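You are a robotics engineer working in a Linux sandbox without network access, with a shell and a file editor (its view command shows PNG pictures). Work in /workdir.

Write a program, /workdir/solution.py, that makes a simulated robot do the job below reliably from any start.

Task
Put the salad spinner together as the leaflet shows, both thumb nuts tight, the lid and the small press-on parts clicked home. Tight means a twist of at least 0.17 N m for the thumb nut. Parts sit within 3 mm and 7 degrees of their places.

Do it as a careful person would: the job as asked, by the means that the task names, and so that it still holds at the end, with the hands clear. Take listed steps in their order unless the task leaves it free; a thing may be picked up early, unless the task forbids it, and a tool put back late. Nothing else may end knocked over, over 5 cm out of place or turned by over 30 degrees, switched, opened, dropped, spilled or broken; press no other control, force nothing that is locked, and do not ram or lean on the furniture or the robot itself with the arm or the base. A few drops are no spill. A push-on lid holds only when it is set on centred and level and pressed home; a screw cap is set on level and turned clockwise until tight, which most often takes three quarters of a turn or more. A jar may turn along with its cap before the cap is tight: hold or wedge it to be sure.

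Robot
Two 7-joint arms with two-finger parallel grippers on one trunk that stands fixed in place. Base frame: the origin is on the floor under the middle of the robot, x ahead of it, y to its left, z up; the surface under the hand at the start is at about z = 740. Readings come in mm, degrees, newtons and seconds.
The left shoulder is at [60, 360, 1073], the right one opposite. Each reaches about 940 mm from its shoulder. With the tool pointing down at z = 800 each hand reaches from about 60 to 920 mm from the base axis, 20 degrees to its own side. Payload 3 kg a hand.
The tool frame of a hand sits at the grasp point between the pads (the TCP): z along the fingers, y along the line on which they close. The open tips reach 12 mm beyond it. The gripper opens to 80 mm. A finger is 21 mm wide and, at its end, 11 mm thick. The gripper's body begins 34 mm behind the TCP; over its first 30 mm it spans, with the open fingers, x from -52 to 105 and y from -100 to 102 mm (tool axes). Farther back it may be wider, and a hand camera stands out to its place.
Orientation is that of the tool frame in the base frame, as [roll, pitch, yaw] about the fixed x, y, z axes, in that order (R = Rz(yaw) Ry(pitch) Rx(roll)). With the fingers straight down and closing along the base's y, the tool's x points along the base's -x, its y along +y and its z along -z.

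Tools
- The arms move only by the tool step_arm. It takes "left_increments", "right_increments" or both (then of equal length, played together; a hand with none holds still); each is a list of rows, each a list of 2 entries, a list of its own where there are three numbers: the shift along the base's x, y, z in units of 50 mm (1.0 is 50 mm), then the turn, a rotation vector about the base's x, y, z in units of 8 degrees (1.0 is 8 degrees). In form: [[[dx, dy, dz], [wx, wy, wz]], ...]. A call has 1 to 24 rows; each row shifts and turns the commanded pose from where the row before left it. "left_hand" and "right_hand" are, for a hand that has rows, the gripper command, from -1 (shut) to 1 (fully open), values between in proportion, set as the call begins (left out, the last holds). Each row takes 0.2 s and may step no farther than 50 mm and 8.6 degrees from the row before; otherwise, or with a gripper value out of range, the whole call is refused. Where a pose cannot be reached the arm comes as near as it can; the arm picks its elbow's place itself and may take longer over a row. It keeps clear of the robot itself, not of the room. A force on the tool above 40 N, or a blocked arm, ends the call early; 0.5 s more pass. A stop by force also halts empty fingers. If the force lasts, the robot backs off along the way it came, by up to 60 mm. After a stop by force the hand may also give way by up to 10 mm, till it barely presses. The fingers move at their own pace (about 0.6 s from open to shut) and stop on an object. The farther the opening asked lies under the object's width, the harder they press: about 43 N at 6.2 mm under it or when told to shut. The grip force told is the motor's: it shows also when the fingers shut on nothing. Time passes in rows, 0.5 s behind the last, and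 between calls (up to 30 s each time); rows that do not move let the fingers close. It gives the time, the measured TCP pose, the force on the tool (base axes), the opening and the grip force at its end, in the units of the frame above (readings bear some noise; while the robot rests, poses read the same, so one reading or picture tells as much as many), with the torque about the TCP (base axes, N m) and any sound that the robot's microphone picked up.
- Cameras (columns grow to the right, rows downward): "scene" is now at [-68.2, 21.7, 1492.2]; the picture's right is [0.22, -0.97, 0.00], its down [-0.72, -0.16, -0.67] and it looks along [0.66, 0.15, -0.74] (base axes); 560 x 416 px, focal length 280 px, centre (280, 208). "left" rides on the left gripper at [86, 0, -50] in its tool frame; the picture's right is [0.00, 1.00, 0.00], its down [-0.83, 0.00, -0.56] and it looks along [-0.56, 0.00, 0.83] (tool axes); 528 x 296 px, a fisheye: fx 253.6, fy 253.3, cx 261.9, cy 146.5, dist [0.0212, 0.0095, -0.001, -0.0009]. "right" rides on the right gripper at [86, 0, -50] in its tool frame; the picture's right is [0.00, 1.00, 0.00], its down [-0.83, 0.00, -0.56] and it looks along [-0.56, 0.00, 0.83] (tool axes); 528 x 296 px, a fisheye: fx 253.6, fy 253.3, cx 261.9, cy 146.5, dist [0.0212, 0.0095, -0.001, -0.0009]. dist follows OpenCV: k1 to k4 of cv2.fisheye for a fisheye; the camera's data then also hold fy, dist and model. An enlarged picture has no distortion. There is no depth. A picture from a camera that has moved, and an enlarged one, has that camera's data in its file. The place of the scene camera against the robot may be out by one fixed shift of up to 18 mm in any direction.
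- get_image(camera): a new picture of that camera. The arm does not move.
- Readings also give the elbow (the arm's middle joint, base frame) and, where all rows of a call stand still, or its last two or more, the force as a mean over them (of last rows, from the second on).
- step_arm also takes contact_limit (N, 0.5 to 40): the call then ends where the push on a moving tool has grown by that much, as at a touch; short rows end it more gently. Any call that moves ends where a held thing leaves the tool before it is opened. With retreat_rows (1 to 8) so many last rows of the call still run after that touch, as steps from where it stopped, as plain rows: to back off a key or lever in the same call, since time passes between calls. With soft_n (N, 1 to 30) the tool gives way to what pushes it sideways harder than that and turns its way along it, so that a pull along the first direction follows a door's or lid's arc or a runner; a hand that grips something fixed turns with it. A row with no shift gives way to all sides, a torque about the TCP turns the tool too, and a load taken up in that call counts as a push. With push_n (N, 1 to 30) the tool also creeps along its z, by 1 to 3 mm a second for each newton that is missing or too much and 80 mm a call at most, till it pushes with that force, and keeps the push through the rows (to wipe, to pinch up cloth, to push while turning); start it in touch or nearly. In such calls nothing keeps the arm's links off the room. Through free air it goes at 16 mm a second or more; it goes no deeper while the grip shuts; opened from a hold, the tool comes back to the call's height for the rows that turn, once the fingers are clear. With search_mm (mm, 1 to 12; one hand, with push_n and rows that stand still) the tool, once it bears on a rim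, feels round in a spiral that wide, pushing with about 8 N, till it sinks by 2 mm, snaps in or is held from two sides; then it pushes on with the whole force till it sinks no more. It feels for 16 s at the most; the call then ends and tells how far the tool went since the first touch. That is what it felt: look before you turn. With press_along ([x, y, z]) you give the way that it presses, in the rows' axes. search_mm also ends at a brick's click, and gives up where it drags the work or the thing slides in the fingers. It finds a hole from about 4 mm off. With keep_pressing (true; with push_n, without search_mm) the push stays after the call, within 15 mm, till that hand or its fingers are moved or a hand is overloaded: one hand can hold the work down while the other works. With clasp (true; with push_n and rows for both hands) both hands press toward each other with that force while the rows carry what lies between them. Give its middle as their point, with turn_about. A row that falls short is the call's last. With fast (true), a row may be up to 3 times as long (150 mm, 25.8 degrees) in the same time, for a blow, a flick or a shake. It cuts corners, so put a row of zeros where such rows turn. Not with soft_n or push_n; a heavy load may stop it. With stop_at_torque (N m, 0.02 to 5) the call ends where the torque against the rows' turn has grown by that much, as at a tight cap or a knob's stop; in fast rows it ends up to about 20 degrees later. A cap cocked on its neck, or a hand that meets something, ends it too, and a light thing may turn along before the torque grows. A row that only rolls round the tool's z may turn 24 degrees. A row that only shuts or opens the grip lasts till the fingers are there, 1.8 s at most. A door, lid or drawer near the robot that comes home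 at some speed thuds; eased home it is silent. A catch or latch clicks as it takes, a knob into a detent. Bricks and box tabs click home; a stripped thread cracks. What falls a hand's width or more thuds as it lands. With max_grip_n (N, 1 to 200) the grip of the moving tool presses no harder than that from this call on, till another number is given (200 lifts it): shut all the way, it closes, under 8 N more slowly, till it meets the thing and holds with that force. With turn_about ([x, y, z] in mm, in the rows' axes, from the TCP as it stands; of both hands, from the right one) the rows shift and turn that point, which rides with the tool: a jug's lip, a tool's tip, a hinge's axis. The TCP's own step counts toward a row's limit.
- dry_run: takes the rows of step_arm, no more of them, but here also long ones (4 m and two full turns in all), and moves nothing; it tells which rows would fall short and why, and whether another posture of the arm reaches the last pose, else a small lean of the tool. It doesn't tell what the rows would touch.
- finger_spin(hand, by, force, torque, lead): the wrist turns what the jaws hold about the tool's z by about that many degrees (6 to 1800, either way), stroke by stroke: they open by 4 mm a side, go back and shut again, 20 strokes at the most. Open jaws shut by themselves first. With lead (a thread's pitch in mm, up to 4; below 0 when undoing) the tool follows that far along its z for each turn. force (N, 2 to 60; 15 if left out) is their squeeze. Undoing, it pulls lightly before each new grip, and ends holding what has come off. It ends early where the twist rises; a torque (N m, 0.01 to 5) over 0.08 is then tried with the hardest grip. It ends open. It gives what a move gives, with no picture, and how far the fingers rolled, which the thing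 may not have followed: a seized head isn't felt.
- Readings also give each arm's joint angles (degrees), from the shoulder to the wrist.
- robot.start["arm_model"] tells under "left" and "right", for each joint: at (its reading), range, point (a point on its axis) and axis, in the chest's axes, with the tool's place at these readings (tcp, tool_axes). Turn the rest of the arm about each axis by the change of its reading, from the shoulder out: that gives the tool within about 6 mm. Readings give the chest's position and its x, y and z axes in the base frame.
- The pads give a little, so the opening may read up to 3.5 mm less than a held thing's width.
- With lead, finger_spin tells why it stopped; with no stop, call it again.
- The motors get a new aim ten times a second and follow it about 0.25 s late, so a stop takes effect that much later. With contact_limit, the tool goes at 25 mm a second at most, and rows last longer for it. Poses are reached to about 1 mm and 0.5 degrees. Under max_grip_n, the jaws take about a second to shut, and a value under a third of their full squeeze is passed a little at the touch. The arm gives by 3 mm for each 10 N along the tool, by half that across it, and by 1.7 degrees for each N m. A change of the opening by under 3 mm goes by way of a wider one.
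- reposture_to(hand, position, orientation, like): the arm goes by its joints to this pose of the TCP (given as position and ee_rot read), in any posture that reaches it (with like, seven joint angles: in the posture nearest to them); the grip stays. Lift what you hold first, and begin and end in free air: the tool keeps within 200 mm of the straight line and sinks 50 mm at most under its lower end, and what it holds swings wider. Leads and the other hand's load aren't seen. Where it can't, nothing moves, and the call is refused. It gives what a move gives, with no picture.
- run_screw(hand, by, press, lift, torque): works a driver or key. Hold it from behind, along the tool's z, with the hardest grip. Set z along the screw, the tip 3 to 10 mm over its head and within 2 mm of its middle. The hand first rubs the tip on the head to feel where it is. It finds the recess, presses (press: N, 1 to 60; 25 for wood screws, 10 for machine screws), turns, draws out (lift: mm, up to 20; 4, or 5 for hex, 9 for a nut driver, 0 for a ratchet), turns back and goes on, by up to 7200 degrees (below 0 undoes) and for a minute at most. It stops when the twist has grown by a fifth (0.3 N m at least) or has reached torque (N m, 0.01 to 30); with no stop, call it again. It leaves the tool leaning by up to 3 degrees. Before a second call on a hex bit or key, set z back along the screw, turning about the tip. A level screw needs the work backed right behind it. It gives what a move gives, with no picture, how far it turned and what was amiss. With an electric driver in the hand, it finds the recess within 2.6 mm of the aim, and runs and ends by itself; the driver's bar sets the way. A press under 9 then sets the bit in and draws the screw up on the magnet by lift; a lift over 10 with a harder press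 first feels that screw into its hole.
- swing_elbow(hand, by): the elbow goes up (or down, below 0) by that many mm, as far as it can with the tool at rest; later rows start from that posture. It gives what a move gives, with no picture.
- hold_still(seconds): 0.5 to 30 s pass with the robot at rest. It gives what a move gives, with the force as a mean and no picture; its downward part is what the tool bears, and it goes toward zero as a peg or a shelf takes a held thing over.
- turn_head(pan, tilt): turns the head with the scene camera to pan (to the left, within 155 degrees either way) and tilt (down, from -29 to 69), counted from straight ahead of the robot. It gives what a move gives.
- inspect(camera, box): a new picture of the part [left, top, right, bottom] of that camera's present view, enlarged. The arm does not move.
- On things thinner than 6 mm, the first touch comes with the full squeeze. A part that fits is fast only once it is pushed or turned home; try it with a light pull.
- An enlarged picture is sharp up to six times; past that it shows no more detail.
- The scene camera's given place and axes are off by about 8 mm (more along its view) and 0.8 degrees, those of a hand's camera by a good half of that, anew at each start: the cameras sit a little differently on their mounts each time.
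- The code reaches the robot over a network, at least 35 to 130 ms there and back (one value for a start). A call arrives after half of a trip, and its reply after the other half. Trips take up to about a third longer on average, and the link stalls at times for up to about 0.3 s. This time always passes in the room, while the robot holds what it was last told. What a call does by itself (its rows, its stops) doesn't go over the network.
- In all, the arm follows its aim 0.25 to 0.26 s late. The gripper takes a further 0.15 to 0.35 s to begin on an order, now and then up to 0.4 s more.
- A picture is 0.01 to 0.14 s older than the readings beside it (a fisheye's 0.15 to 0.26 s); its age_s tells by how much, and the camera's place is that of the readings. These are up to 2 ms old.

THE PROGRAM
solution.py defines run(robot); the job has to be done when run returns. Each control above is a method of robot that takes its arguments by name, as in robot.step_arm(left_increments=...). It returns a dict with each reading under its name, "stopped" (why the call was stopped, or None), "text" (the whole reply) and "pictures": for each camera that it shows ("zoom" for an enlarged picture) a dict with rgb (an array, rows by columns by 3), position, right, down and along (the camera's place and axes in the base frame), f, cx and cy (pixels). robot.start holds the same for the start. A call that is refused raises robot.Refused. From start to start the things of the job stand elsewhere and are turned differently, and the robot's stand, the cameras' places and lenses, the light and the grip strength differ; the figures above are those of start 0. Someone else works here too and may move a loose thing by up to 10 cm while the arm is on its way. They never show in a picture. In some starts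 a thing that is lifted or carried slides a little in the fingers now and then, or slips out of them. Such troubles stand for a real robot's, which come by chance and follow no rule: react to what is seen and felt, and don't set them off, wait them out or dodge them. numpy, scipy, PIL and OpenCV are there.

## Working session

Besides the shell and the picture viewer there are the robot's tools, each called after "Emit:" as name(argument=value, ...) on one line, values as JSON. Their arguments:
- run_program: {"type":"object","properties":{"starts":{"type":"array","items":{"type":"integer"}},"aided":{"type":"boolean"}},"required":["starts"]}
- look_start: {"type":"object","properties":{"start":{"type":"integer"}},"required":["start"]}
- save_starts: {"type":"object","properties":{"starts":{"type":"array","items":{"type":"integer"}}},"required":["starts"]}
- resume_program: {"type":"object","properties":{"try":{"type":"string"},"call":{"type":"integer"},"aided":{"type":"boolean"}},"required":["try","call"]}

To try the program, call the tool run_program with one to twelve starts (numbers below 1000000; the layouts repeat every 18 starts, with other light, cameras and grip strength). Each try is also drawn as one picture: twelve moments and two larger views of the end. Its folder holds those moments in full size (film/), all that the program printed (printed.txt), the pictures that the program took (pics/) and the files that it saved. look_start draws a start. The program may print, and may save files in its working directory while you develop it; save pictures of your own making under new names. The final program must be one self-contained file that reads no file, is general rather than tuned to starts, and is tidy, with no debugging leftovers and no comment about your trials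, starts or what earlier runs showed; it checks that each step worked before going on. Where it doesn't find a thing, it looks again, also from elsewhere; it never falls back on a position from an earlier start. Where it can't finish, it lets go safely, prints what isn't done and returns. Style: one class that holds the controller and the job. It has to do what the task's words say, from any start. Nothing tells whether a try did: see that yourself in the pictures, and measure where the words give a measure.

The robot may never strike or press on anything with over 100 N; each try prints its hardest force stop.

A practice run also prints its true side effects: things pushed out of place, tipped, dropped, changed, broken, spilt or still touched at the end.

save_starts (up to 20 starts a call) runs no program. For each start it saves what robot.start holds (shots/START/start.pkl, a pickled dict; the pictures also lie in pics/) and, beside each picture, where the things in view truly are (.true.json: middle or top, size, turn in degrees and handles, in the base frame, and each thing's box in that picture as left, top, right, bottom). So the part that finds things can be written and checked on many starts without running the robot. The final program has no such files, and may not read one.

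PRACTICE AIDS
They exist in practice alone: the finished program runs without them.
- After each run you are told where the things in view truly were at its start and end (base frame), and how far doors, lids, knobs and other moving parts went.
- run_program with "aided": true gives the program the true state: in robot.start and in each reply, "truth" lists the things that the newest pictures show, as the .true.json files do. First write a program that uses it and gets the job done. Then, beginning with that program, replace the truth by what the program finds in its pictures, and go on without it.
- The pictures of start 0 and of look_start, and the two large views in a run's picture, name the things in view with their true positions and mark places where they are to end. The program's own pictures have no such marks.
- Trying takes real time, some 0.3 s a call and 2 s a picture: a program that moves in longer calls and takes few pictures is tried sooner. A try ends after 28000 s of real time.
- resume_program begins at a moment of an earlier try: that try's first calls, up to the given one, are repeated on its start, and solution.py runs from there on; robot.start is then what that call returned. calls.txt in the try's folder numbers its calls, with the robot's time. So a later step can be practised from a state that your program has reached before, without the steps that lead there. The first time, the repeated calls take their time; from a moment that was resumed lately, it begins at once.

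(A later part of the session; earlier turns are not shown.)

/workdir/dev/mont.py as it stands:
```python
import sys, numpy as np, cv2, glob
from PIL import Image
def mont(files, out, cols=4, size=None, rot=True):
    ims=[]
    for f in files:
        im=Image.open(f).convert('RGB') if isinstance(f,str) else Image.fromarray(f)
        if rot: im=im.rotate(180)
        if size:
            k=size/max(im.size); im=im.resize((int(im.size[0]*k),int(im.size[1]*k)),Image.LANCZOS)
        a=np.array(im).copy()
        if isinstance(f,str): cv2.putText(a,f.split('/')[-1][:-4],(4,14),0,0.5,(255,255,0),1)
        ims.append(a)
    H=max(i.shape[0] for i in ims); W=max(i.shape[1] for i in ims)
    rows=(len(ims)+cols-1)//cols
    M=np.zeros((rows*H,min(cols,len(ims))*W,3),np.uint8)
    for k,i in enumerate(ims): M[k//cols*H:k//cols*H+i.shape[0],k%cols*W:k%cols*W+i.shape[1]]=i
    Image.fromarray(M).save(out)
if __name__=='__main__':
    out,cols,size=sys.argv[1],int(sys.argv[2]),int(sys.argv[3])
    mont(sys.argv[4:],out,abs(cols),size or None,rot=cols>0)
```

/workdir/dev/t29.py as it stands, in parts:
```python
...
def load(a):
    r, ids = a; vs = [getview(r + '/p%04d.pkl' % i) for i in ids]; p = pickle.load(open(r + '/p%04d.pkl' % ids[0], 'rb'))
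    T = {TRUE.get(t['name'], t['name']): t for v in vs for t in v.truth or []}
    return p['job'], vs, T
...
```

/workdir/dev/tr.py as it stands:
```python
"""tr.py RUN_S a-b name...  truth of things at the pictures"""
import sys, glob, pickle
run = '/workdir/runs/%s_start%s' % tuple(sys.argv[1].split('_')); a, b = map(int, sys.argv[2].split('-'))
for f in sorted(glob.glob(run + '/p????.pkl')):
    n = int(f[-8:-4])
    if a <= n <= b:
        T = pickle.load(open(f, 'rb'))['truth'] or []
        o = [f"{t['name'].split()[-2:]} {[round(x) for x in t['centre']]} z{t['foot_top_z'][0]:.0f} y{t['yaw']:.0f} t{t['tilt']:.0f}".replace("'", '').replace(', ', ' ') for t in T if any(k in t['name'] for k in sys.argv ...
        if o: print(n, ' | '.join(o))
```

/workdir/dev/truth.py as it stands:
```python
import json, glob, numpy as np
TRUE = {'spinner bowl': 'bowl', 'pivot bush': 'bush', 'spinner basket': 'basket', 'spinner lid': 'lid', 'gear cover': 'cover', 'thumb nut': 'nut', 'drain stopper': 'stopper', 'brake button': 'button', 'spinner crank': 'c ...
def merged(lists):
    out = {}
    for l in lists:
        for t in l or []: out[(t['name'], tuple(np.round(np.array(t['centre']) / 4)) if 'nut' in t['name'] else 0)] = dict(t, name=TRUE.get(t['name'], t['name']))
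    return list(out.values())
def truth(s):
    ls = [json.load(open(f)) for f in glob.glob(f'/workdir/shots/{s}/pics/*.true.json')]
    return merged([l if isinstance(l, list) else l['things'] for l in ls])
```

```bash
cd /workdir; cat dev/t29.py; cat dev/t27.py; cat dev/lg.py; cat dev/ov.py
```

```text
"""find the assembled spinner in recorded overviews"""
from data import *
from multiprocessing import Pool
import re
def overviews():
    out = []
    for r in sorted(glob.glob('/workdir/runs/0[345]*_start*')):
        try: L = open(r + '/log.txt').read().split('\n')
        except OSError: continue
        ids = [int(l.split()[0][1:]) for l in L if 'inspect picture<from_above<overview' in l]
        for k in range(10, len(ids) - 9, 10): out.append((r, ids[k:k + 10]))
    return out
def load(a):
    r, ids = a; vs = [getview(r + '/p%04d.pkl' % i) for i in ids]; p = pickle.load(open(r + '/p%04d.pkl' % ids[0], 'rb'))
    T = {TRUE.get(t['name'], t['name']): t for v in vs for t in v.truth or []}
    return p['job'], vs, T
def one(a):
    job, vs, T = load(a); name = 'lid' if 'lid' in job['fitted'] else 'bowl'
    if name not in T: return None
    t0 = time.time()
    j = SpinnerJob.__new__(SpinnerJob); j.__dict__.update(job); j.held = {}
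    import lib; got = []
    def spy(*a, **k): got.append(LT(*a, **k)); return got[-1]
    lib.large_thing = spy
    miss = j.identify([name], vs); f = got[0]; P = true_pose({**T[name], 'name': name}); e = between(P, f.pose)
    return f"{a[0].split('/')[-1].replace('start', '')}:{a[1][0]} {name}{len(job['fitted'])} {f.score:.2f} {norm(e[:2]):.0f}mm {e[5]:.0f}d {time.time() - t0:.0f}s" + (' BAD' if miss or abs(e[5]) > 4 or norm(e[:2]) > 5 else '')
import lib; LT = lib.large_thing
if __name__ == '__main__':
    print('; '.join(r for r in Pool(2).map(one, overviews()) if r))
"""survey test on recorded whole runs: worth of true parts, of false candidates"""
from data import *
import lib
from multiprocessing import Pool
def surveys():
    out = []
    for r in sorted(glob.glob('/workdir/runs/0[345]*_start*')):
        s = sorted(glob.glob(r + '/s00[3-7]?.pkl')); ps = sorted(glob.glob(r + '/p00[012]?.pkl'))[:10]
        if s and len(ps) == 10 and ps[0].endswith('p0004.pkl') and pickle.load(open(ps[0], 'rb'))['truth']: out.append((r, s[0], ps))
    return out
def load(a):
    r, s, ps = a
    job = pickle.load(open(s, 'rb')); vs = [getview(f, job['correction']) for f in ps]
    T = {}
    for v in vs[::-1]:
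        for t in v.truth:
            n = TRUE.get(t['name'], t['name'])
            if n == 'nut': n = 'nut 1' if 'nut 1' not in T or norm(np.subtract(T['nut 1']['centre'], t['centre'])) < 5 else 'nut 2'
            T[n] = t
    return job, vs, T
def one(a):
    job, vs, T = load(a); small = [n for n in KINDS if KINDS[n].radius < 60]
    known = {n: P for n, P in job['things'].items() if n not in small}
    seen = []
    def spy(views, name, at, radius=9):
        f = J(views, name, at, radius); seen.append(f); return f
    lib.judged = spy
    found = small_things(vs, small, known, job['leaflet'], [])
    out = [a[0].split('/')[-1].replace('start', '')]
    def near(f, n): return n in T and norm(middle_of(f.name, f.pose)[:2] - T[n]['centre'][:2]) < (22 if n == 'crank' else 8)
    for n in small:
        f = [f for f in found if f.name == n]
        if not f: out.append(f'MISS {n}'); continue
        f = f[0]
        if not any(near(f, m) for m in (NUTS if n in NUTS else (n,))): out.append(f'WRONG {n} {f.worth:.2f} {f.pose[:2, 3].round()}')
        elif f.worth < 0.6: out.append(f'{n} {f.worth:.2f}')
    false = [f for f in seen if f.worth > 0.3 and not any(near(f, n) for n in small)]
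    out += [f'| {f.name} {f.worth:.2f} {f.pose[:2, 3].round()}' for f in sorted(false, key=lambda f: -f.worth)[:2]]
    return ' '.join(out)
J = lib.judged
if __name__ == '__main__':
    for r in Pool(2).imap(one, surveys()): print(r, flush=True)
"""lg.py RUN_start a-b [a-b ...] [/regex]  compact log"""
import sys, re, glob
run = glob.glob('/workdir/runs/%s*' % sys.argv[1] if '_' not in sys.argv[1] else '/workdir/runs/%s_start%s' % tuple(sys.argv[1].split('_')))[0]
rs = [tuple(map(int, a.split('-'))) for a in sys.argv[2:] if a[0] != '/']; pat = [a[1:] for a in sys.argv[2:] if a[0] == '/']
cnt = {}
for l in open(run + '/log.txt'):
    m = re.match(r'#(\d+)', l)
    if not m: continue
    n = int(m[1])
    if rs and not any(a <= n <= b for a, b in rs): continue
    if pat and not re.search(pat[0], l): continue
    if not pat and re.search(r'settle<|SAVED|inspect|travel<park|found |calibrate|from_above', l): continue
    if not pat and 'locate' in l and (cnt.__setitem__(n, cnt.get(n, 0) + 1) or cnt[n] > 4): continue
    l = re.sub(r' \d+s ', ' ', l, count=1); l = re.sub(r'(\w+(<\w+)?)(<[\w<]*)? \[', r'\1 [', l, count=1); l = re.sub(r'\.0\b', '', l); l = re.sub(r'(-?\d{9})\.\d\b(?=[,\]] ?[^\[]*\] F)', r'\1', l)
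    if 'roll' not in l: l = re.sub(r' M \[[^]]*\]', '', l)
    l = re.sub(r"\{'stopped': 'stopped in row (\d+) \(\w+ hand\): the force on the tool changed[^']*'", r'TOUCH\1{', l); l = re.sub(r"'hardest press of base, trunk or arm so far'", 'hp', l)
    l = re.sub(r'\s+', ' ', l).replace(', ', ' ').replace('[ ', '[').replace(' ]', ']').replace(' 0. 0.]', ']').replace('. ', ' ').replace('{}', '')
    print(l[:190])
"""ov.py RUN size cols id:name[:truth] ... overlay of a mesh (job's fit or truth)"""
import sys, glob, pickle
from data import *
run = glob.glob('/workdir/runs/%03d_*' % int(sys.argv[1]))[0] if sys.argv[1].isdigit() else '/workdir/runs/' + sys.argv[1]
size, cols = int(sys.argv[2]), int(sys.argv[3]); ims = []
for a in sys.argv[4:]:
    n, name, *more = a.split(':')
    f = run + '/p%04d.pkl' % int(n); v = getview(f); p = pickle.load(open(f, 'rb'))
    im = np.ascontiguousarray(v.rgb).copy(); k = 2; im = cv2.resize(im, None, fx=k, fy=k, interpolation=cv2.INTER_CUBIC)
    if name:
        name = name.replace('_', ' ')
        T = pose(*(lambda x: (x[:3], *x[3:]))([float(x) for x in more[0].split(',')])) if more else p['job']['things'][name]
        line = visible(v, KINDS[name].mesh, T, (), 150)
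        for u in project(v, carry(T, line.points)): cv2.circle(im, tuple(((u + .5) * k).astype(int)), 1, (0, 255, 0), -1)
    im = cv2.resize(im[::-1, ::-1], (size, size), interpolation=cv2.INTER_AREA); cv2.putText(im, a[:20], (3, 14), 0, .5, (255, 255, 0), 1); ims.append(im)
mont(ims, '/workdir/v/m.png', cols, rot=False)
```

```bash
cd /workdir/dev; python lg.py 047_36 195-250 | cut -c1-170 | head -50; python - <<'E'
import pickle,glob
for f in sorted(glob.glob('/workdir/runs/047_start36/p0[12]??.pkl')):
    n=int(f[-8:-4])
    if 190<n<330:
        for t in pickle.load(open(f,'rb'))['truth'] or []:
            if t['name'] in('small gear','spinner basket'): print(n,t['name'],t['centre'],t['foot_top_z'],t['yaw'],t['tilt'],end=' | ')
        print()
E
```

```text
#195 l sink<grasp [530.5 -140.2 758.4] [179.8 -0.1 20] F [0.3 -0.3 0.3] w 39.4 
#196 l squeeze<close_on [530.5 -140.2 758.4] [179.8 -0.1 20] F [0 -0.1 0] w 28.4 
#197 l travel<aim [529.9 -139.8 788.6] [179.8 -0.1 20] F [-0.5 -0.4 0.4] w 28.4 
#198 l travel<aim [563.9 289.1 954.4] [-179.9 -0.3 62.8] F [0 -0.1 -0.7] w 28.4 
#199 l travel<aim [562.9 290 939.3] [179.7 0 62.8] F [-0.4 -0.3 0.4] w 28.4 
#200 l travel<aim [563 289.5 895] [179.7 0 62.8] F [-0.4 -0.3 -1.1] w 28.4 
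#201 locate small gear [562.4 288.9 880.5 152.7 0.1 -0.] moved [0.2 -0.4 -0.1 0.1 -0.1 0.1] score 0.64 252 
#201 locate small gear [562.5 289.1 877.8 152.7 0.2 0.] moved [0.3 -0.2 3.2 0 -0.1 0.1] score 0.43 254 
#201 locate lid [562.3 288.9 828 82.5] moved [-0.1 0.3 0 0.] score 0.63 272 
#201 locate lid [562.4 288.9 828 82.6] moved [0 0 0 0.] score 0.63 263 
#202 l sink<aim [564 289.9 872.2] [179.7 0 62.8] F [-0.2 0.6 0.1] w 28.4 
#203 l sink<work_in [564.3 289.9 869.1] [179.7 0 62.3] F [0 0.5 -0.5] w 28.4 {'stopped': 'row 3 (left hand): TOUCH'} 
#204 l work_in<put_in [563.7 290.7 872] [179.7 0 62.3] F [-0.8 0 0.7] w 28.4 
#206 l sink<work_in [564.1 289.7 868.9] [179.9 -0.1 62.4] F [0.5 0 0.4] w 28.4 {'stopped': 'row 3 (left hand): TOUCH'} 
#207 l work_in<put_in [563.5 289.3 871.3] [180 -0.1 62.3] F [0.6 -0.4 -0.6] w 28.4 
#209 l sink<work_in [564.3 289.9 869.1] [179.7 0.3 62.4] F [0.2 -0.2 0.6] w 28.4 {'stopped': 'row 3 (left hand): TOUCH'} 
#210 l work_in<put_in [564.6 289.7 872] [180 -0.1 62.4] F [-0.1 0.1 -0.5] w 28.4 
#213 l sink<work_in [563.8 289.4 869.1] [179.8 0.2 62.5] F [-0.5 -0.3 1.8] w 28.4 {'stopped': 'row 3 (left hand): TOUCH'} 
#214 l travel<aim [564.3 289.8 898.6] [179.8 0.2 62.5] F [0.3 -1.2 0.3] w 28.4 
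#215 l travel<aim [563.8 289.8 954] [-180 -0.3 62.4] F [-0.1 -0.1 0.3] w 28.4 
#216 l travel<aim [564.6 289.9 938.5] [179.6 0.1 62.5] F [0.6 0.7 1.3] w 28.4 
#217 l travel<aim [563 290 896.1] [179.6 0.1 62.4] F [1.1 -0.3 1.1] w 28.4 
#218 locate small gear [562.3 289.3 881.4 152.4 0.2 0.2] moved [0.1 -0.5 -0.3 -0 0 0.2] score 0.63 251 
#218 locate small gear [562.5 289.6 878.7 152.4 0.3 0.2] moved [0.3 -0.2 3 -0.1 -0.1 0.1] score 0.42 256 
#218 locate lid [562.5 289 828 82.6] moved [0.2 0.1 0 0 0 -0.] score 0.65 264 
#218 locate lid [562.6 289 828 82.6] moved [0 0 0 0.] score 0.63 276 
#219 l sink<aim [564.3 289.1 872.4] [-180 -0.3 61.9] F [0.2 0.1 -0.5] w 28.4 
#222 l sink<work_in [564.1 290 869.1] [179.6 0.1 61.9] F [-0.4 0.9 0] w 28.4 {'stopped': 'row 3 (left hand): TOUCH'} 
#223 l work_in<put_in [565.1 290.1 872.1] [-180 -0.3 61.9] F [0.3 -0.2 0.6] w 28.4 
#225 l sink<work_in [564.5 289.8 868.9] [-180 -0.3 61.9] F [-0.4 -0.2 0] w 28.4 {'stopped': 'row 3 (left hand): TOUCH'} 
#226 l work_in<put_in [564.3 290.4 871.3] [179.6 0.1 61.9] F [-0.6 0 -0.1] w 28.4 
#227 l sink<work_in [564.3 290.4 869.2] [179.7 0 61.9] F [0 0.3 0.9] w 28.4 {'stopped': 'row 4 (left hand): TOUCH'} 
#228 l work_in<put_in [564.4 290.1 872] [-180 -0.3 61.9] F [1 0.4 0] w 28.4 
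#229 l sink<work_in [563.1 289.6 868.8] [-179.8 -0.3 62] F [0.5 -0.7 0.7] w 28.4 {'stopped': 'row 3 (left hand): TOUCH'} 
#230 l travel<aim [564 290.1 898.3] [180 -0.1 62] F [-0.2 0.2 0.5] w 28.4 
#231 l travel<aim [564.9 290.9 953.9] [179.8 -0.2 62] F [0.1 0.3 -0.1] w 28.4 
#232 l travel<aim [564.5 290 939] [179.8 -0.2 62] F [-0.2 -0.2 -0.2] w 28.4 
#233 l travel<aim [563.4 289.3 895.7] [179.8 -0.2 61.4] F [0.4 0.4 -1] w 28.4 
#234 locate small gear [562.5 288.6 881 151.3 -0.1 -0.] moved [-0.1 -0.5 -0.3 -0.1 0.1 0.] score 0.64 252 
#234 locate small gear [562.6 289.1 878.4 150.6 -0.2 -0.] moved [-0 0 3.1 0 0.2 -0.6] score 0.40 256 
#234 locate lid [562.3 288.8 828 82.6] moved [-0.2 -0.2 0 0.] score 0.69 266 
#234 locate lid [562.3 288.8 828 82.6] moved [-0 0 0 0 0 -0.] score 0.69 267 
#235 l sink<aim [564.5 289.4 872.7] [179.8 -0.2 62.5] F [-0.6 0.6 0.3] w 28.4 
#237 l sink<work_in [565.1 290.6 869.1] [179.8 -0.2 62.4] F [0.9 0.1 -0.2] w 28.4 {'stopped': 'row 3 (left hand): TOUCH'} 
#238 l work_in<put_in [563.6 289.4 872] [179.5 0.1 62.4] F [0.1 0.2 -0.3] w 28.4 
#241 l sink<work_in [564.8 289.7 868.8] [-180 -0.3 62.5] F [0.1 0.6 -0.7] w 28.4 {'stopped': 'row 3 (left hand): TOUCH'} 
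#242 l work_in<put_in [564 290 871.1] [179.3 -0.3 62] F [-0.4 0.1 0.2] w 28.4 
#243 l sink<work_in [564 290.2 869.1] [179.5 -0.4 62.4] F [-1.6 -0.3 -0.3] w 28.4 {'stopped': 'row 3 (left hand): TOUCH'} 
#244 l work_in<put_in [563.4 290.2 871.2] [179.9 -0.1 62.4] F [1.2 -0.1 -0.2] w 28.4 
#248 l sink<work_in [564.5 290.4 868.9] [179.9 -0.1 62.4] F [0 -0.2 1.2] w 28.4 {'stopped': 'row 4 (left hand): TOUCH'} 
193 spinner basket [563.0, 289.0, 802.0] [749.0, 854.0] -118.0 0 | 193 small gear [530.0, -140.0, 749.0] [744.0, 754.0] -70.0 0 | 
201 spinner basket [563.0, 289.0, 802.0] [749.0, 854.0] -118.0 0 | 201 small gear [563.0, 289.0, 886.0] [881.0, 891.0] -28.0 0 | 
218 spinner basket [563.0, 289.0, 802.0] [749.0, 855.0] -118.0 0 | 218 small gear [563.0, 289.0, 887.0] [881.0, 892.0] -28.0 0 | 
234 spinner basket [563.0, 289.0, 802.0] [749.0, 855.0] -118.0 0 | 234 small gear [563.0, 289.0, 886.0] [881.0, 891.0] -29.0 0 | 
263 spinner basket [563.0, 289.0, 802.0] [749.0, 855.0] -118.0 0 | 263 small gear [531.0, -140.0, 749.0] [744.0, 754.0] -17.0 0 | 
265 spinner basket [563.0, 289.0, 802.0] [749.0, 855.0] -118.0 0 | 265 small gear [531.0, -140.0, 749.0] [744.0, 754.0] -17.0 0 | 
267 spinner basket [563.0, 289.0, 802.0] [749.0, 855.0] -118.0 0 | 267 small gear [531.0, -140.0, 749.0] [744.0, 754.0] -17.0 0 | 
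269 spinner basket [563.0, 289.0, 802.0] [749.0, 855.0] -118.0 0 | 269 small gear [531.0, -140.0, 749.0] [744.0, 754.0] -17.0 0 | 
272 spinner basket [563.0, 289.0, 802.0] [749.0, 855.0] -118.0 0 | 272 small gear [531.0, -140.0, 749.0] [744.0, 754.0] -17.0 0 | 
274 spinner basket [563.0, 289.0, 802.0] [749.0, 855.0] -118.0 0 | 274 small gear [531.0, -140.0, 749.0] [744.0, 754.0] -17.0 0 | 
276 spinner basket [563.0, 289.0, 802.0] [749.0, 855.0] -118.0 0 | 276 small gear [531.0, -140.0, 749.0] [744.0, 754.0] -17.0 0 | 
278 spinner basket [563.0, 289.0, 802.0] [749.0, 855.0] -118.0 0 | 278 small gear [531.0, -140.0, 749.0] [744.0, 754.0] -17.0 0 | 
283 spinner basket [563.0, 289.0, 802.0] [749.0, 855.0] -118.0 0 | 283 small gear [531.0, -140.0, 749.0] [744.0, 754.0] -17.0 0 | 
285 spinner basket [563.0, 289.0, 802.0] [749.0, 855.0] -118.0 0 | 285 small gear [531.0, -140.0, 749.0] [744.0, 754.0] -17.0 0 | 
288 spinner basket [563.0, 289.0, 802.0] [749.0, 855.0] -118.0 0 | 288 small gear [531.0, -140.0, 749.0] [744.0, 754.0] -17.0 0 | 
292 spinner basket [563.0, 289.0, 802.0] [749.0, 855.0] -118.0 0 | 292 small gear [531.0, -140.0, 749.0] [744.0, 754.0] -17.0 0 | 
```

```bash
cd /workdir/dev; cat > t30.py <<'E'
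"""work_in statistics for a part: sinks and heights"""
import glob, re, sys, pickle
name = sys.argv[1]
for r in sorted(glob.glob('/workdir/runs/04[67]_start*')):
    L = open(r + '/log.txt').read().split('\n'); on = False; out = []
    for l in L:
        if 'INSERT' in l: on = l.endswith('INSERT ' + name)
        if not on: continue
        if 'sink<work_in' in l: out.append('%.0f' % float(re.search(r'\[([^\]]*)\]', l)[1].split(',')[2]))
        elif 'l  work_in<put_in' in l and 'push' in l: out.append('r')
        if 'FAILED' in l: out.append('FAIL')
        if 'inspect picture<aim' in l:
            p = pickle.load(open(r + '/p%04d.pkl' % int(l.split()[0][1:]), 'rb')); T = {t['name']: t for t in p['truth'] or []}
            if name == 'small gear' and 'small gear' in T and 'spinner basket' in T: out.append('(%.0f)' % ((T['small gear']['yaw'] - T['spinner basket']['yaw'] + 45) % 180 - 45))
            else: out.append('|')
    print(r.split('start')[-1] + ':', ' '.join(out), end=';  ')
print()
E
python t30.py "small gear"; for n in stopper button cap grip crank "idler gear" "large gear" cover "nut 1" "nut 2" lid basket; do echo; echo $n; python t30.py "$n"; done; grep -n "#201 \|#29[0-9] .*locate\|#30[0-9] .*locate" ../runs/047_start36/log.txt | cut -c1-170
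```

```text
19: (-2) 860;  20: (106) 860;  21: (-3) 869 869 869 869 (128) 869 869 869 869 (129) 869 867 865 865;  24: (73) FAIL (-2) 861;  25: (121) 862;  27: (-5) 860;  28: (100) 861;  29: (9) 860;  30: (28) 867 868 865 867 (106) 868 867 868 868 (20) 868 865 860;  31: FAIL (81) FAIL (84) 860;  32: (-1) 860;  33: FAIL (10) 862;  34: (6) 860;  35: (9) 860;  36: FAIL (90) 869 869 869 869 (90) 869 869 869 869 (89) 869 869 869 869 FAIL (1) 868 861;  37: (-2) 861;  39: ;  40: (-5) 860;  41: (-5) 863 859;  42: (-4) 859;  44: (-3) 860;  46: (106) 864 860;  49: (82) 865 865 860;  50: (90) 860;  

stopper
19: | 868 869 860;  20: | 867 860;  21: | 867 860;  24: | 868 860;  25: | 867 865;  27: FAIL | 867 860;  28: ;  29: | 859;  30: | 868 860;  31: | 865 865 859;  32: | 866;  33: | 866 860;  34: | 867 868 867 866;  35: | 870 869 862;  36: | 867 860;  37: | 867 864;  39: ;  40: | 867 867 859;  41: | 860;  42: | 868 868 868 868 | 868 868 868 868 | 868 868 868 868 FAIL | 868 868 868 868 | 868 866 867 867;  44: | 866 866 859;  46: | 867 866 859;  49: | 867 867 867 867 | 867 860;  50: | 870 863;  

button
19: | 885;  20: | 886;  21: | 885;  24: | FAIL | 895 885;  25: | 895 885;  27: | 891;  28: ;  29: | 885;  30: | 885;  31: | 885;  32: | 886;  33: | 895 885;  34: | 885;  35: | 889;  36: | 886;  37: | 885;  39: ;  40: | 894 895 886;  41: | 894 894 894 894;  42: | 889;  44: | 891;  46: | 885;  49: | 896 886;  50: | 886;  

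cap
19: | 911;  20: | 911;  21: | 910;  24: | 910;  25: | 908;  27: | 910;  28: ;  29: | 910;  30: | 911;  31: | 916 910;  32: | 916 910;  33: | 911;  34: | 912;  35: | 909;  36: | 910;  37: | 910;  39: ;  40: | 911;  41: | 911;  42: | 911;  44: | 911;  46: | 909;  49: | 910;  50: | 910;  

grip
19: | 909;  20: | 911;  21: | 908;  24: | 907;  25: | 908;  27: | 907;  28: ;  29: | 907;  30: | 908;  31: | 912;  32: | 909;  33: | 909;  34: | 907;  35: | 909;  36: | 922 908;  37: | 921 907;  39: ;  40: | 908;  41: | 912;  42: | 908;  44: | 908;  46: | 907;  49: | 912;  50: | 907;  

crank
19: | 906 905 893;  20: | 892;  21: | 906 893;  24: | 905 892;  25: | 906 893;  27: | 905 892;  28: ;  29: | 907 893;  30: | 900;  31: | 892;  32: | 906 893;  33: | 893;  34: | 893;  35: | 905 892;  36: | 906 906 893;  37: | 906 906 893;  39: ;  40: | 893;  41: | 900;  42: | 892;  44: | 893;  46: | 892;  49: | 894;  50: | 906 906 893;  

idler gear
19: | 867;  20: | 870;  21: | 867;  24: | 867;  25: | 867;  27: | 872;  28: FAIL | 867;  29: | 867;  30: | 870;  31: | 867;  32: | 867;  33: | 867;  34: | 870;  35: FAIL | 868;  36: | 872;  37: | 873 871;  39: ;  40: | 870;  41: | 867;  42: FAIL | 867;  44: | 872;  46: | 872;  49: | 870;  50: | 867;  

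large gear
19: | 934 878;  20: | 877;  21: | 876;  24: | 933 877;  25: | 877;  27: | 876;  28: | 935 877;  29: | 876;  30: | 878;  31: | 877;  32: | 877;  33: | 877;  34: | 877;  35: | 933 877;  36: | 877;  37: | 934 878;  39: ;  40: | 934 877;  41: | 877;  42: | 878;  44: | 877;  46: | 877;  49: | 877;  50: | 934 877;  

cover
19: | 879;  20: | 879;  21: | 882;  24: | 894 886 886 886 FAIL | 877;  25: | 880;  27: | 876;  28: FAIL | 892 892 892 892 | 878;  29: | 876;  30: | 877;  31: | 875;  32: | 879;  33: | 879;  34: | 877;  35: | 891 874;  36: | 879;  37: FAIL | 904 904 904 904 | 907 906 904 904 | 902 902 902 902 FAIL | 900 900 900 900 | 901 900 900 900 | 900 900 900 900 FAIL | 876;  39: ;  40: | 879;  41: | 876;  42: | 893 876;  44: | 881;  46: | 879;  49: | 874;  50: | 880;  

nut 1
19: | 886;  20: | 883;  21: | 882;  24: | 882;  25: | 886;  27: | 887 882;  28: FAIL | 882;  29: | 886;  30: | 886;  31: | 883;  32: | 883;  33: | 882;  34: | 883;  35: | 886;  36: | 882;  37: | 883;  39: ;  40: FAIL | 888 888 888 888 | 888 888 888 888 | FAIL | 882 FAIL FAIL FAIL | 882;  41: | 886;  42: | 886;  44: | 883;  46: | 882;  49: | 882;  50: | 884;  

nut 2
19: | 883;  20: | 883;  21: | 882;  24: | 883;  25: | 882;  27: | 884;  28: FAIL FAIL FAIL;  29: | 883;  30: | 883;  31: | 882;  32: | 887;  33: | 886;  34: | 883;  35: | 883;  36: | 882;  37: | 882;  39: ;  40: FAIL;  41: | 883;  42: | 883;  44: | 882;  46: | 883;  49: | 886;  50: | 882;  

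lid
19: | 860;  20: | 859;  21: | 859;  24: | 862;  25: | 861;  27: | 859;  28: | 860;  29: | 859;  30: | 860;  31: | 865;  32: | 859;  33: | 859;  34: FAIL | 860;  35: | 859;  36: | 860;  37: | 859;  39: ;  40: | 859;  41: | 858;  42: | 863;  44: | 859;  46: | 860;  49: | 859;  50: | 863;  

basket
19: | 832;  20: | 829;  21: | 829;  24: | 833;  25: | 832;  27: | 831;  28: | 828;  29: | 829;  30: | 830;  31: | 829;  32: | 830;  33: | 832;  34: | 829;  35: | 832;  36: | 828;  37: | 832;  39: ;  40: | 830;  41: | 831;  42: | 830;  44: FAIL | 828;  46: FAIL | 829;  49: | 830;  50: | 830;  
407:#201 369s l inspect picture<aim<put_in<insert<insert<assembl [563.0, 289.5, 895.0] [179.7, 0.0, 62.8] F [-0.4, -0.3, -1.1] M [-0.02, 0.0, 0.0] w 28.4 
408:#201 369s    locate small gear [562.4 288.9 880.5 152.7   0.1  -0. ] moved [ 0.2 -0.4 -0.1  0.1 -0.1  0.1] score 0.64 252
409:#201 369s    locate small gear [562.5 289.1 877.8 152.7   0.2   0. ] moved [ 0.3 -0.2  3.2  0.  -0.1  0.1] score 0.43 254
410:#201 369s    locate lid [562.3 288.9 828.   82.5   0.    0. ] moved [-0.1  0.3  0.   0.   0.   0. ] score 0.63 272
411:#201 369s    locate lid [562.4 288.9 828.   82.6   0.    0. ] moved [0. 0. 0. 0. 0. 0.] score 0.63 263
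412:#201 369s    locate lid [562.4 288.9 828.   82.6   0.    0. ] moved [0. 0. 0. 0. 0. 0.] score 0.63 263
413:#201 369s    locate detail basket [563.3 289.2 749.6 -27.7   0.    0. ] moved [ 1.  -0.7  0.   0.   0.   2.6] score 0.75 400
586:#292 504s    locate small gear [ 530.8 -140.2  744.   162.9    0.     0. ] moved [-0.5  0.8  0.   0.   0.  72.9] score 0.62 281
595:#300 517s    locate small gear [ 562.3  288.3  881.4 -116.7    0.    -0.1] moved [-0.8 -0.9 -0.3  0.1  0.1  0.2] score 0.59 253
596:#300 517s    locate small gear [ 563.1  289.1  879.  -116.    -0.     0. ] moved [ 0.  -0.1  3.3 -0.1 -0.   0.8] score 0.34 246
597:#300 517s    locate lid [562.4 288.6 828.   82.6   0.    0. ] moved [-0.3 -0.1  0.   0.   0.   0.1] score 0.65 258
598:#300 517s    locate lid [562.3 288.6 828.   82.6   0.    0. ] moved [-0. -0.  0.  0.  0.  0.] score 0.65 260
599:#300 517s    locate lid [562.3 288.6 828.   82.6   0.    0. ] moved [-0. -0.  0.  0.  0.  0.] score 0.65 260
600:#300 517s    locate detail basket [563.6 288.8 749.6 -25.7   0.    0. ] moved [ 1.4 -0.2  0.   0.   0.   4. ] score 0.72 400
```

```bash
cd /workdir/dev; cat ed.py; cat data.py | head -50; python lg.py 047_39 "/FAILED|PLAN|inspect picture<(aim|check|exam|look)" | head -20; python tr.py 047_39 30-80 bush bowl | head -8
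```

```text
def sub(p, pairs):
    p = '/workdir/src/' + p; s=open(p).read()
    for a,b in pairs:
        if isinstance(a, tuple):
            i=s.index(a[0]); k=s.index(a[1], i) if a[1] else len(s); s=s[:i]+b+s[k:]
        else:
            assert s.count(a)==1, (s.count(a), a); s=s.replace(a,b)
    open(p,'w').write(s)
import pickle, glob, sys, time
from lib import *
from truth import merged, TRUE
from tools import draw
from mont import mont
np.set_printoptions(precision=2, suppress=True, linewidth=190)
def show(T): return np.r_[T[:3, 3], Rotation.from_matrix(T[:3, :3]).as_euler('ZYX', degrees=True)]
OFF = {'bowl': (0, -4.4), 'cover': (15, -7.6), 'crank': (15.5, 0)}
def true_pose(t):
    P = pose((*t['centre'][:2], t['foot_top_z'][0]), t['yaw'])
    return P @ pose((-np.array(OFF.get(t['name'], (0, 0)) + (0,))))
def getview(f, corr=None):
    p = pickle.load(open(f, 'rb')); h = p['hand']
    v = view_of(p, (corr[h] if corr else p.get('corr', np.eye(4)))); v.hand = h; v.truth = p['truth']; s = p['state']
    v.tool = pose(s[h + '_position'], *s[h + '_ee_rot'][::-1]); v.opening = s[h + '_gripper_width']; v.blinds = fingers(v.tool, v.opening); v.name = f; return v
RUNS = sorted(glob.glob('/workdir/runs/01[78]_*'), key=lambda r: int(r.split('start')[1]))
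def dataset(r, calibrated=True):
    corr = pickle.load(open(r + '/cal.pkl', 'rb')) if calibrated else None
    vs = [getview(f, corr) for f in sorted(glob.glob(r + '/p????.pkl'))]
    return Record(over=vs[:4] + vs[8:14], cover=vs[4:8], lid=vs[14:], truth=merged([v.truth for v in vs]), name=r.split('start')[1])
#56 PLAN bush [595 -132.6 744 -0.] cost 3 ('left' array([595  -132.6 766  -0  0  180.]) (0 6) None) 
#61 l inspect picture<examine [594.8 -133.8 806.1] [180 0 0] F [0.4 0.6 0.5] w 25.8 
#69 l inspect picture<aim [586.2 151.8 816.7] [179.5 0 46.5] F [-0.7 -0.1 0.2] w 14.6 
#76 FAILED bush the bush slipped out of the fingers [([587 151 756] [748 764] 43 0)] 
#148 PLAN bush [469.9 -70.7 740 0.3] cost 8.5 ('left' array([469.9 -70.7 762  -44.7 0  180.]) (0 6) None) 
#152 l inspect picture<examine [470.9 -72.4 802.2] [-179.8 0 -44.8] F [0.1 0.2 0.2] w 26.3 
#159 FAILED bush the bush was not gripped [([587 151 756] [748 764] 43 0)] 
#217 PLAN bush [466.1 -70.1 748 19.5 90 0.] cost 14.7 ('left' array([473.5 -67.5 763.4 109.5 -16  180.]) (0 6.5) array([542.5 -137.9 752  -15.6 90  0.])) 
#221 l inspect picture<examine [474.2 -67 802] [-179.9 -15.8 109.4] F [-1.3 -0.4 0.5] w 25.3 
#221 FAILED bush the bush is no longer where it was [([587 151 756] [748 764] 43 0)] 
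#277 PLAN bush [516.8 -24.7 740 -0.] cost 8.6 ('left' array([516.8 -24.7 762  105  0  180.]) (0 6) None) 
#281 l inspect picture<examine [517.8 -24 802.2] [179.7 0 104.9] F [-0.1 -0.2 0] w 26.4 
#286 FAILED bush the bush was not gripped [([587 151 756] [748 764] 43 0)] 
#332 PLAN bush [516.7 -25.3 740 0.] cost 7.6 ('right' array([516.7 -25.3 762.5 -75  0  -180.]) (0 6.5) array([450 -60 740 0.])) 
#337 r inspect picture<examine [516.1 -25.3 803.9] [-179.8 0.1 -75.1] F [-0.7 0.3 -0.5] w 26.7 
#343 FAILED bush the bush was not gripped [([587 151 756] [748 764] 43 0)] 
#400 PLAN bush [518.8 -24.5 740 -0.] cost 14.7 ('shove' array([47.5 82.3 0.])) 
#408 PLAN bush [518.8 -24.5 740 -0.] cost 8.5 ('left' array([518.8 -24.5 762  -30  -0  180.]) (0 6) None) 
#412 l inspect picture<examine [518.9 -24.1 801.6] [179.9 0 -30] F [0.5 -0.7 -0.2] w 26.2 
#417 FAILED bush the bush was not gripped [([596 170 756] [748 764] 45 0)] 
30 [spinner bowl] [590 148 790] z740 y46 t0 | [pivot bush] [595 -133 752] z744 y13 t0
32 [spinner bowl] [590 148 790] z740 y46 t0 | [pivot bush] [595 -133 752] z744 y13 t0
35 [spinner bowl] [590 148 790] z740 y46 t0 | [pivot bush] [595 -133 752] z744 y13 t0
37 [spinner bowl] [590 148 790] z740 y46 t0 | [pivot bush] [595 -133 752] z744 y13 t0
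39 [spinner bowl] [590 148 790] z740 y46 t0 | [pivot bush] [595 -133 752] z744 y13 t0
41 [spinner bowl] [590 148 790] z740 y46 t0 | [pivot bush] [595 -133 752] z744 y13 t0
50 [spinner bowl] [590 148 790] z740 y46 t0 | [pivot bush] [595 -133 752] z744 y13 t0
52 [spinner bowl] [590 148 790] z740 y46 t0 | [pivot bush] [595 -133 752] z744 y13 t0
```

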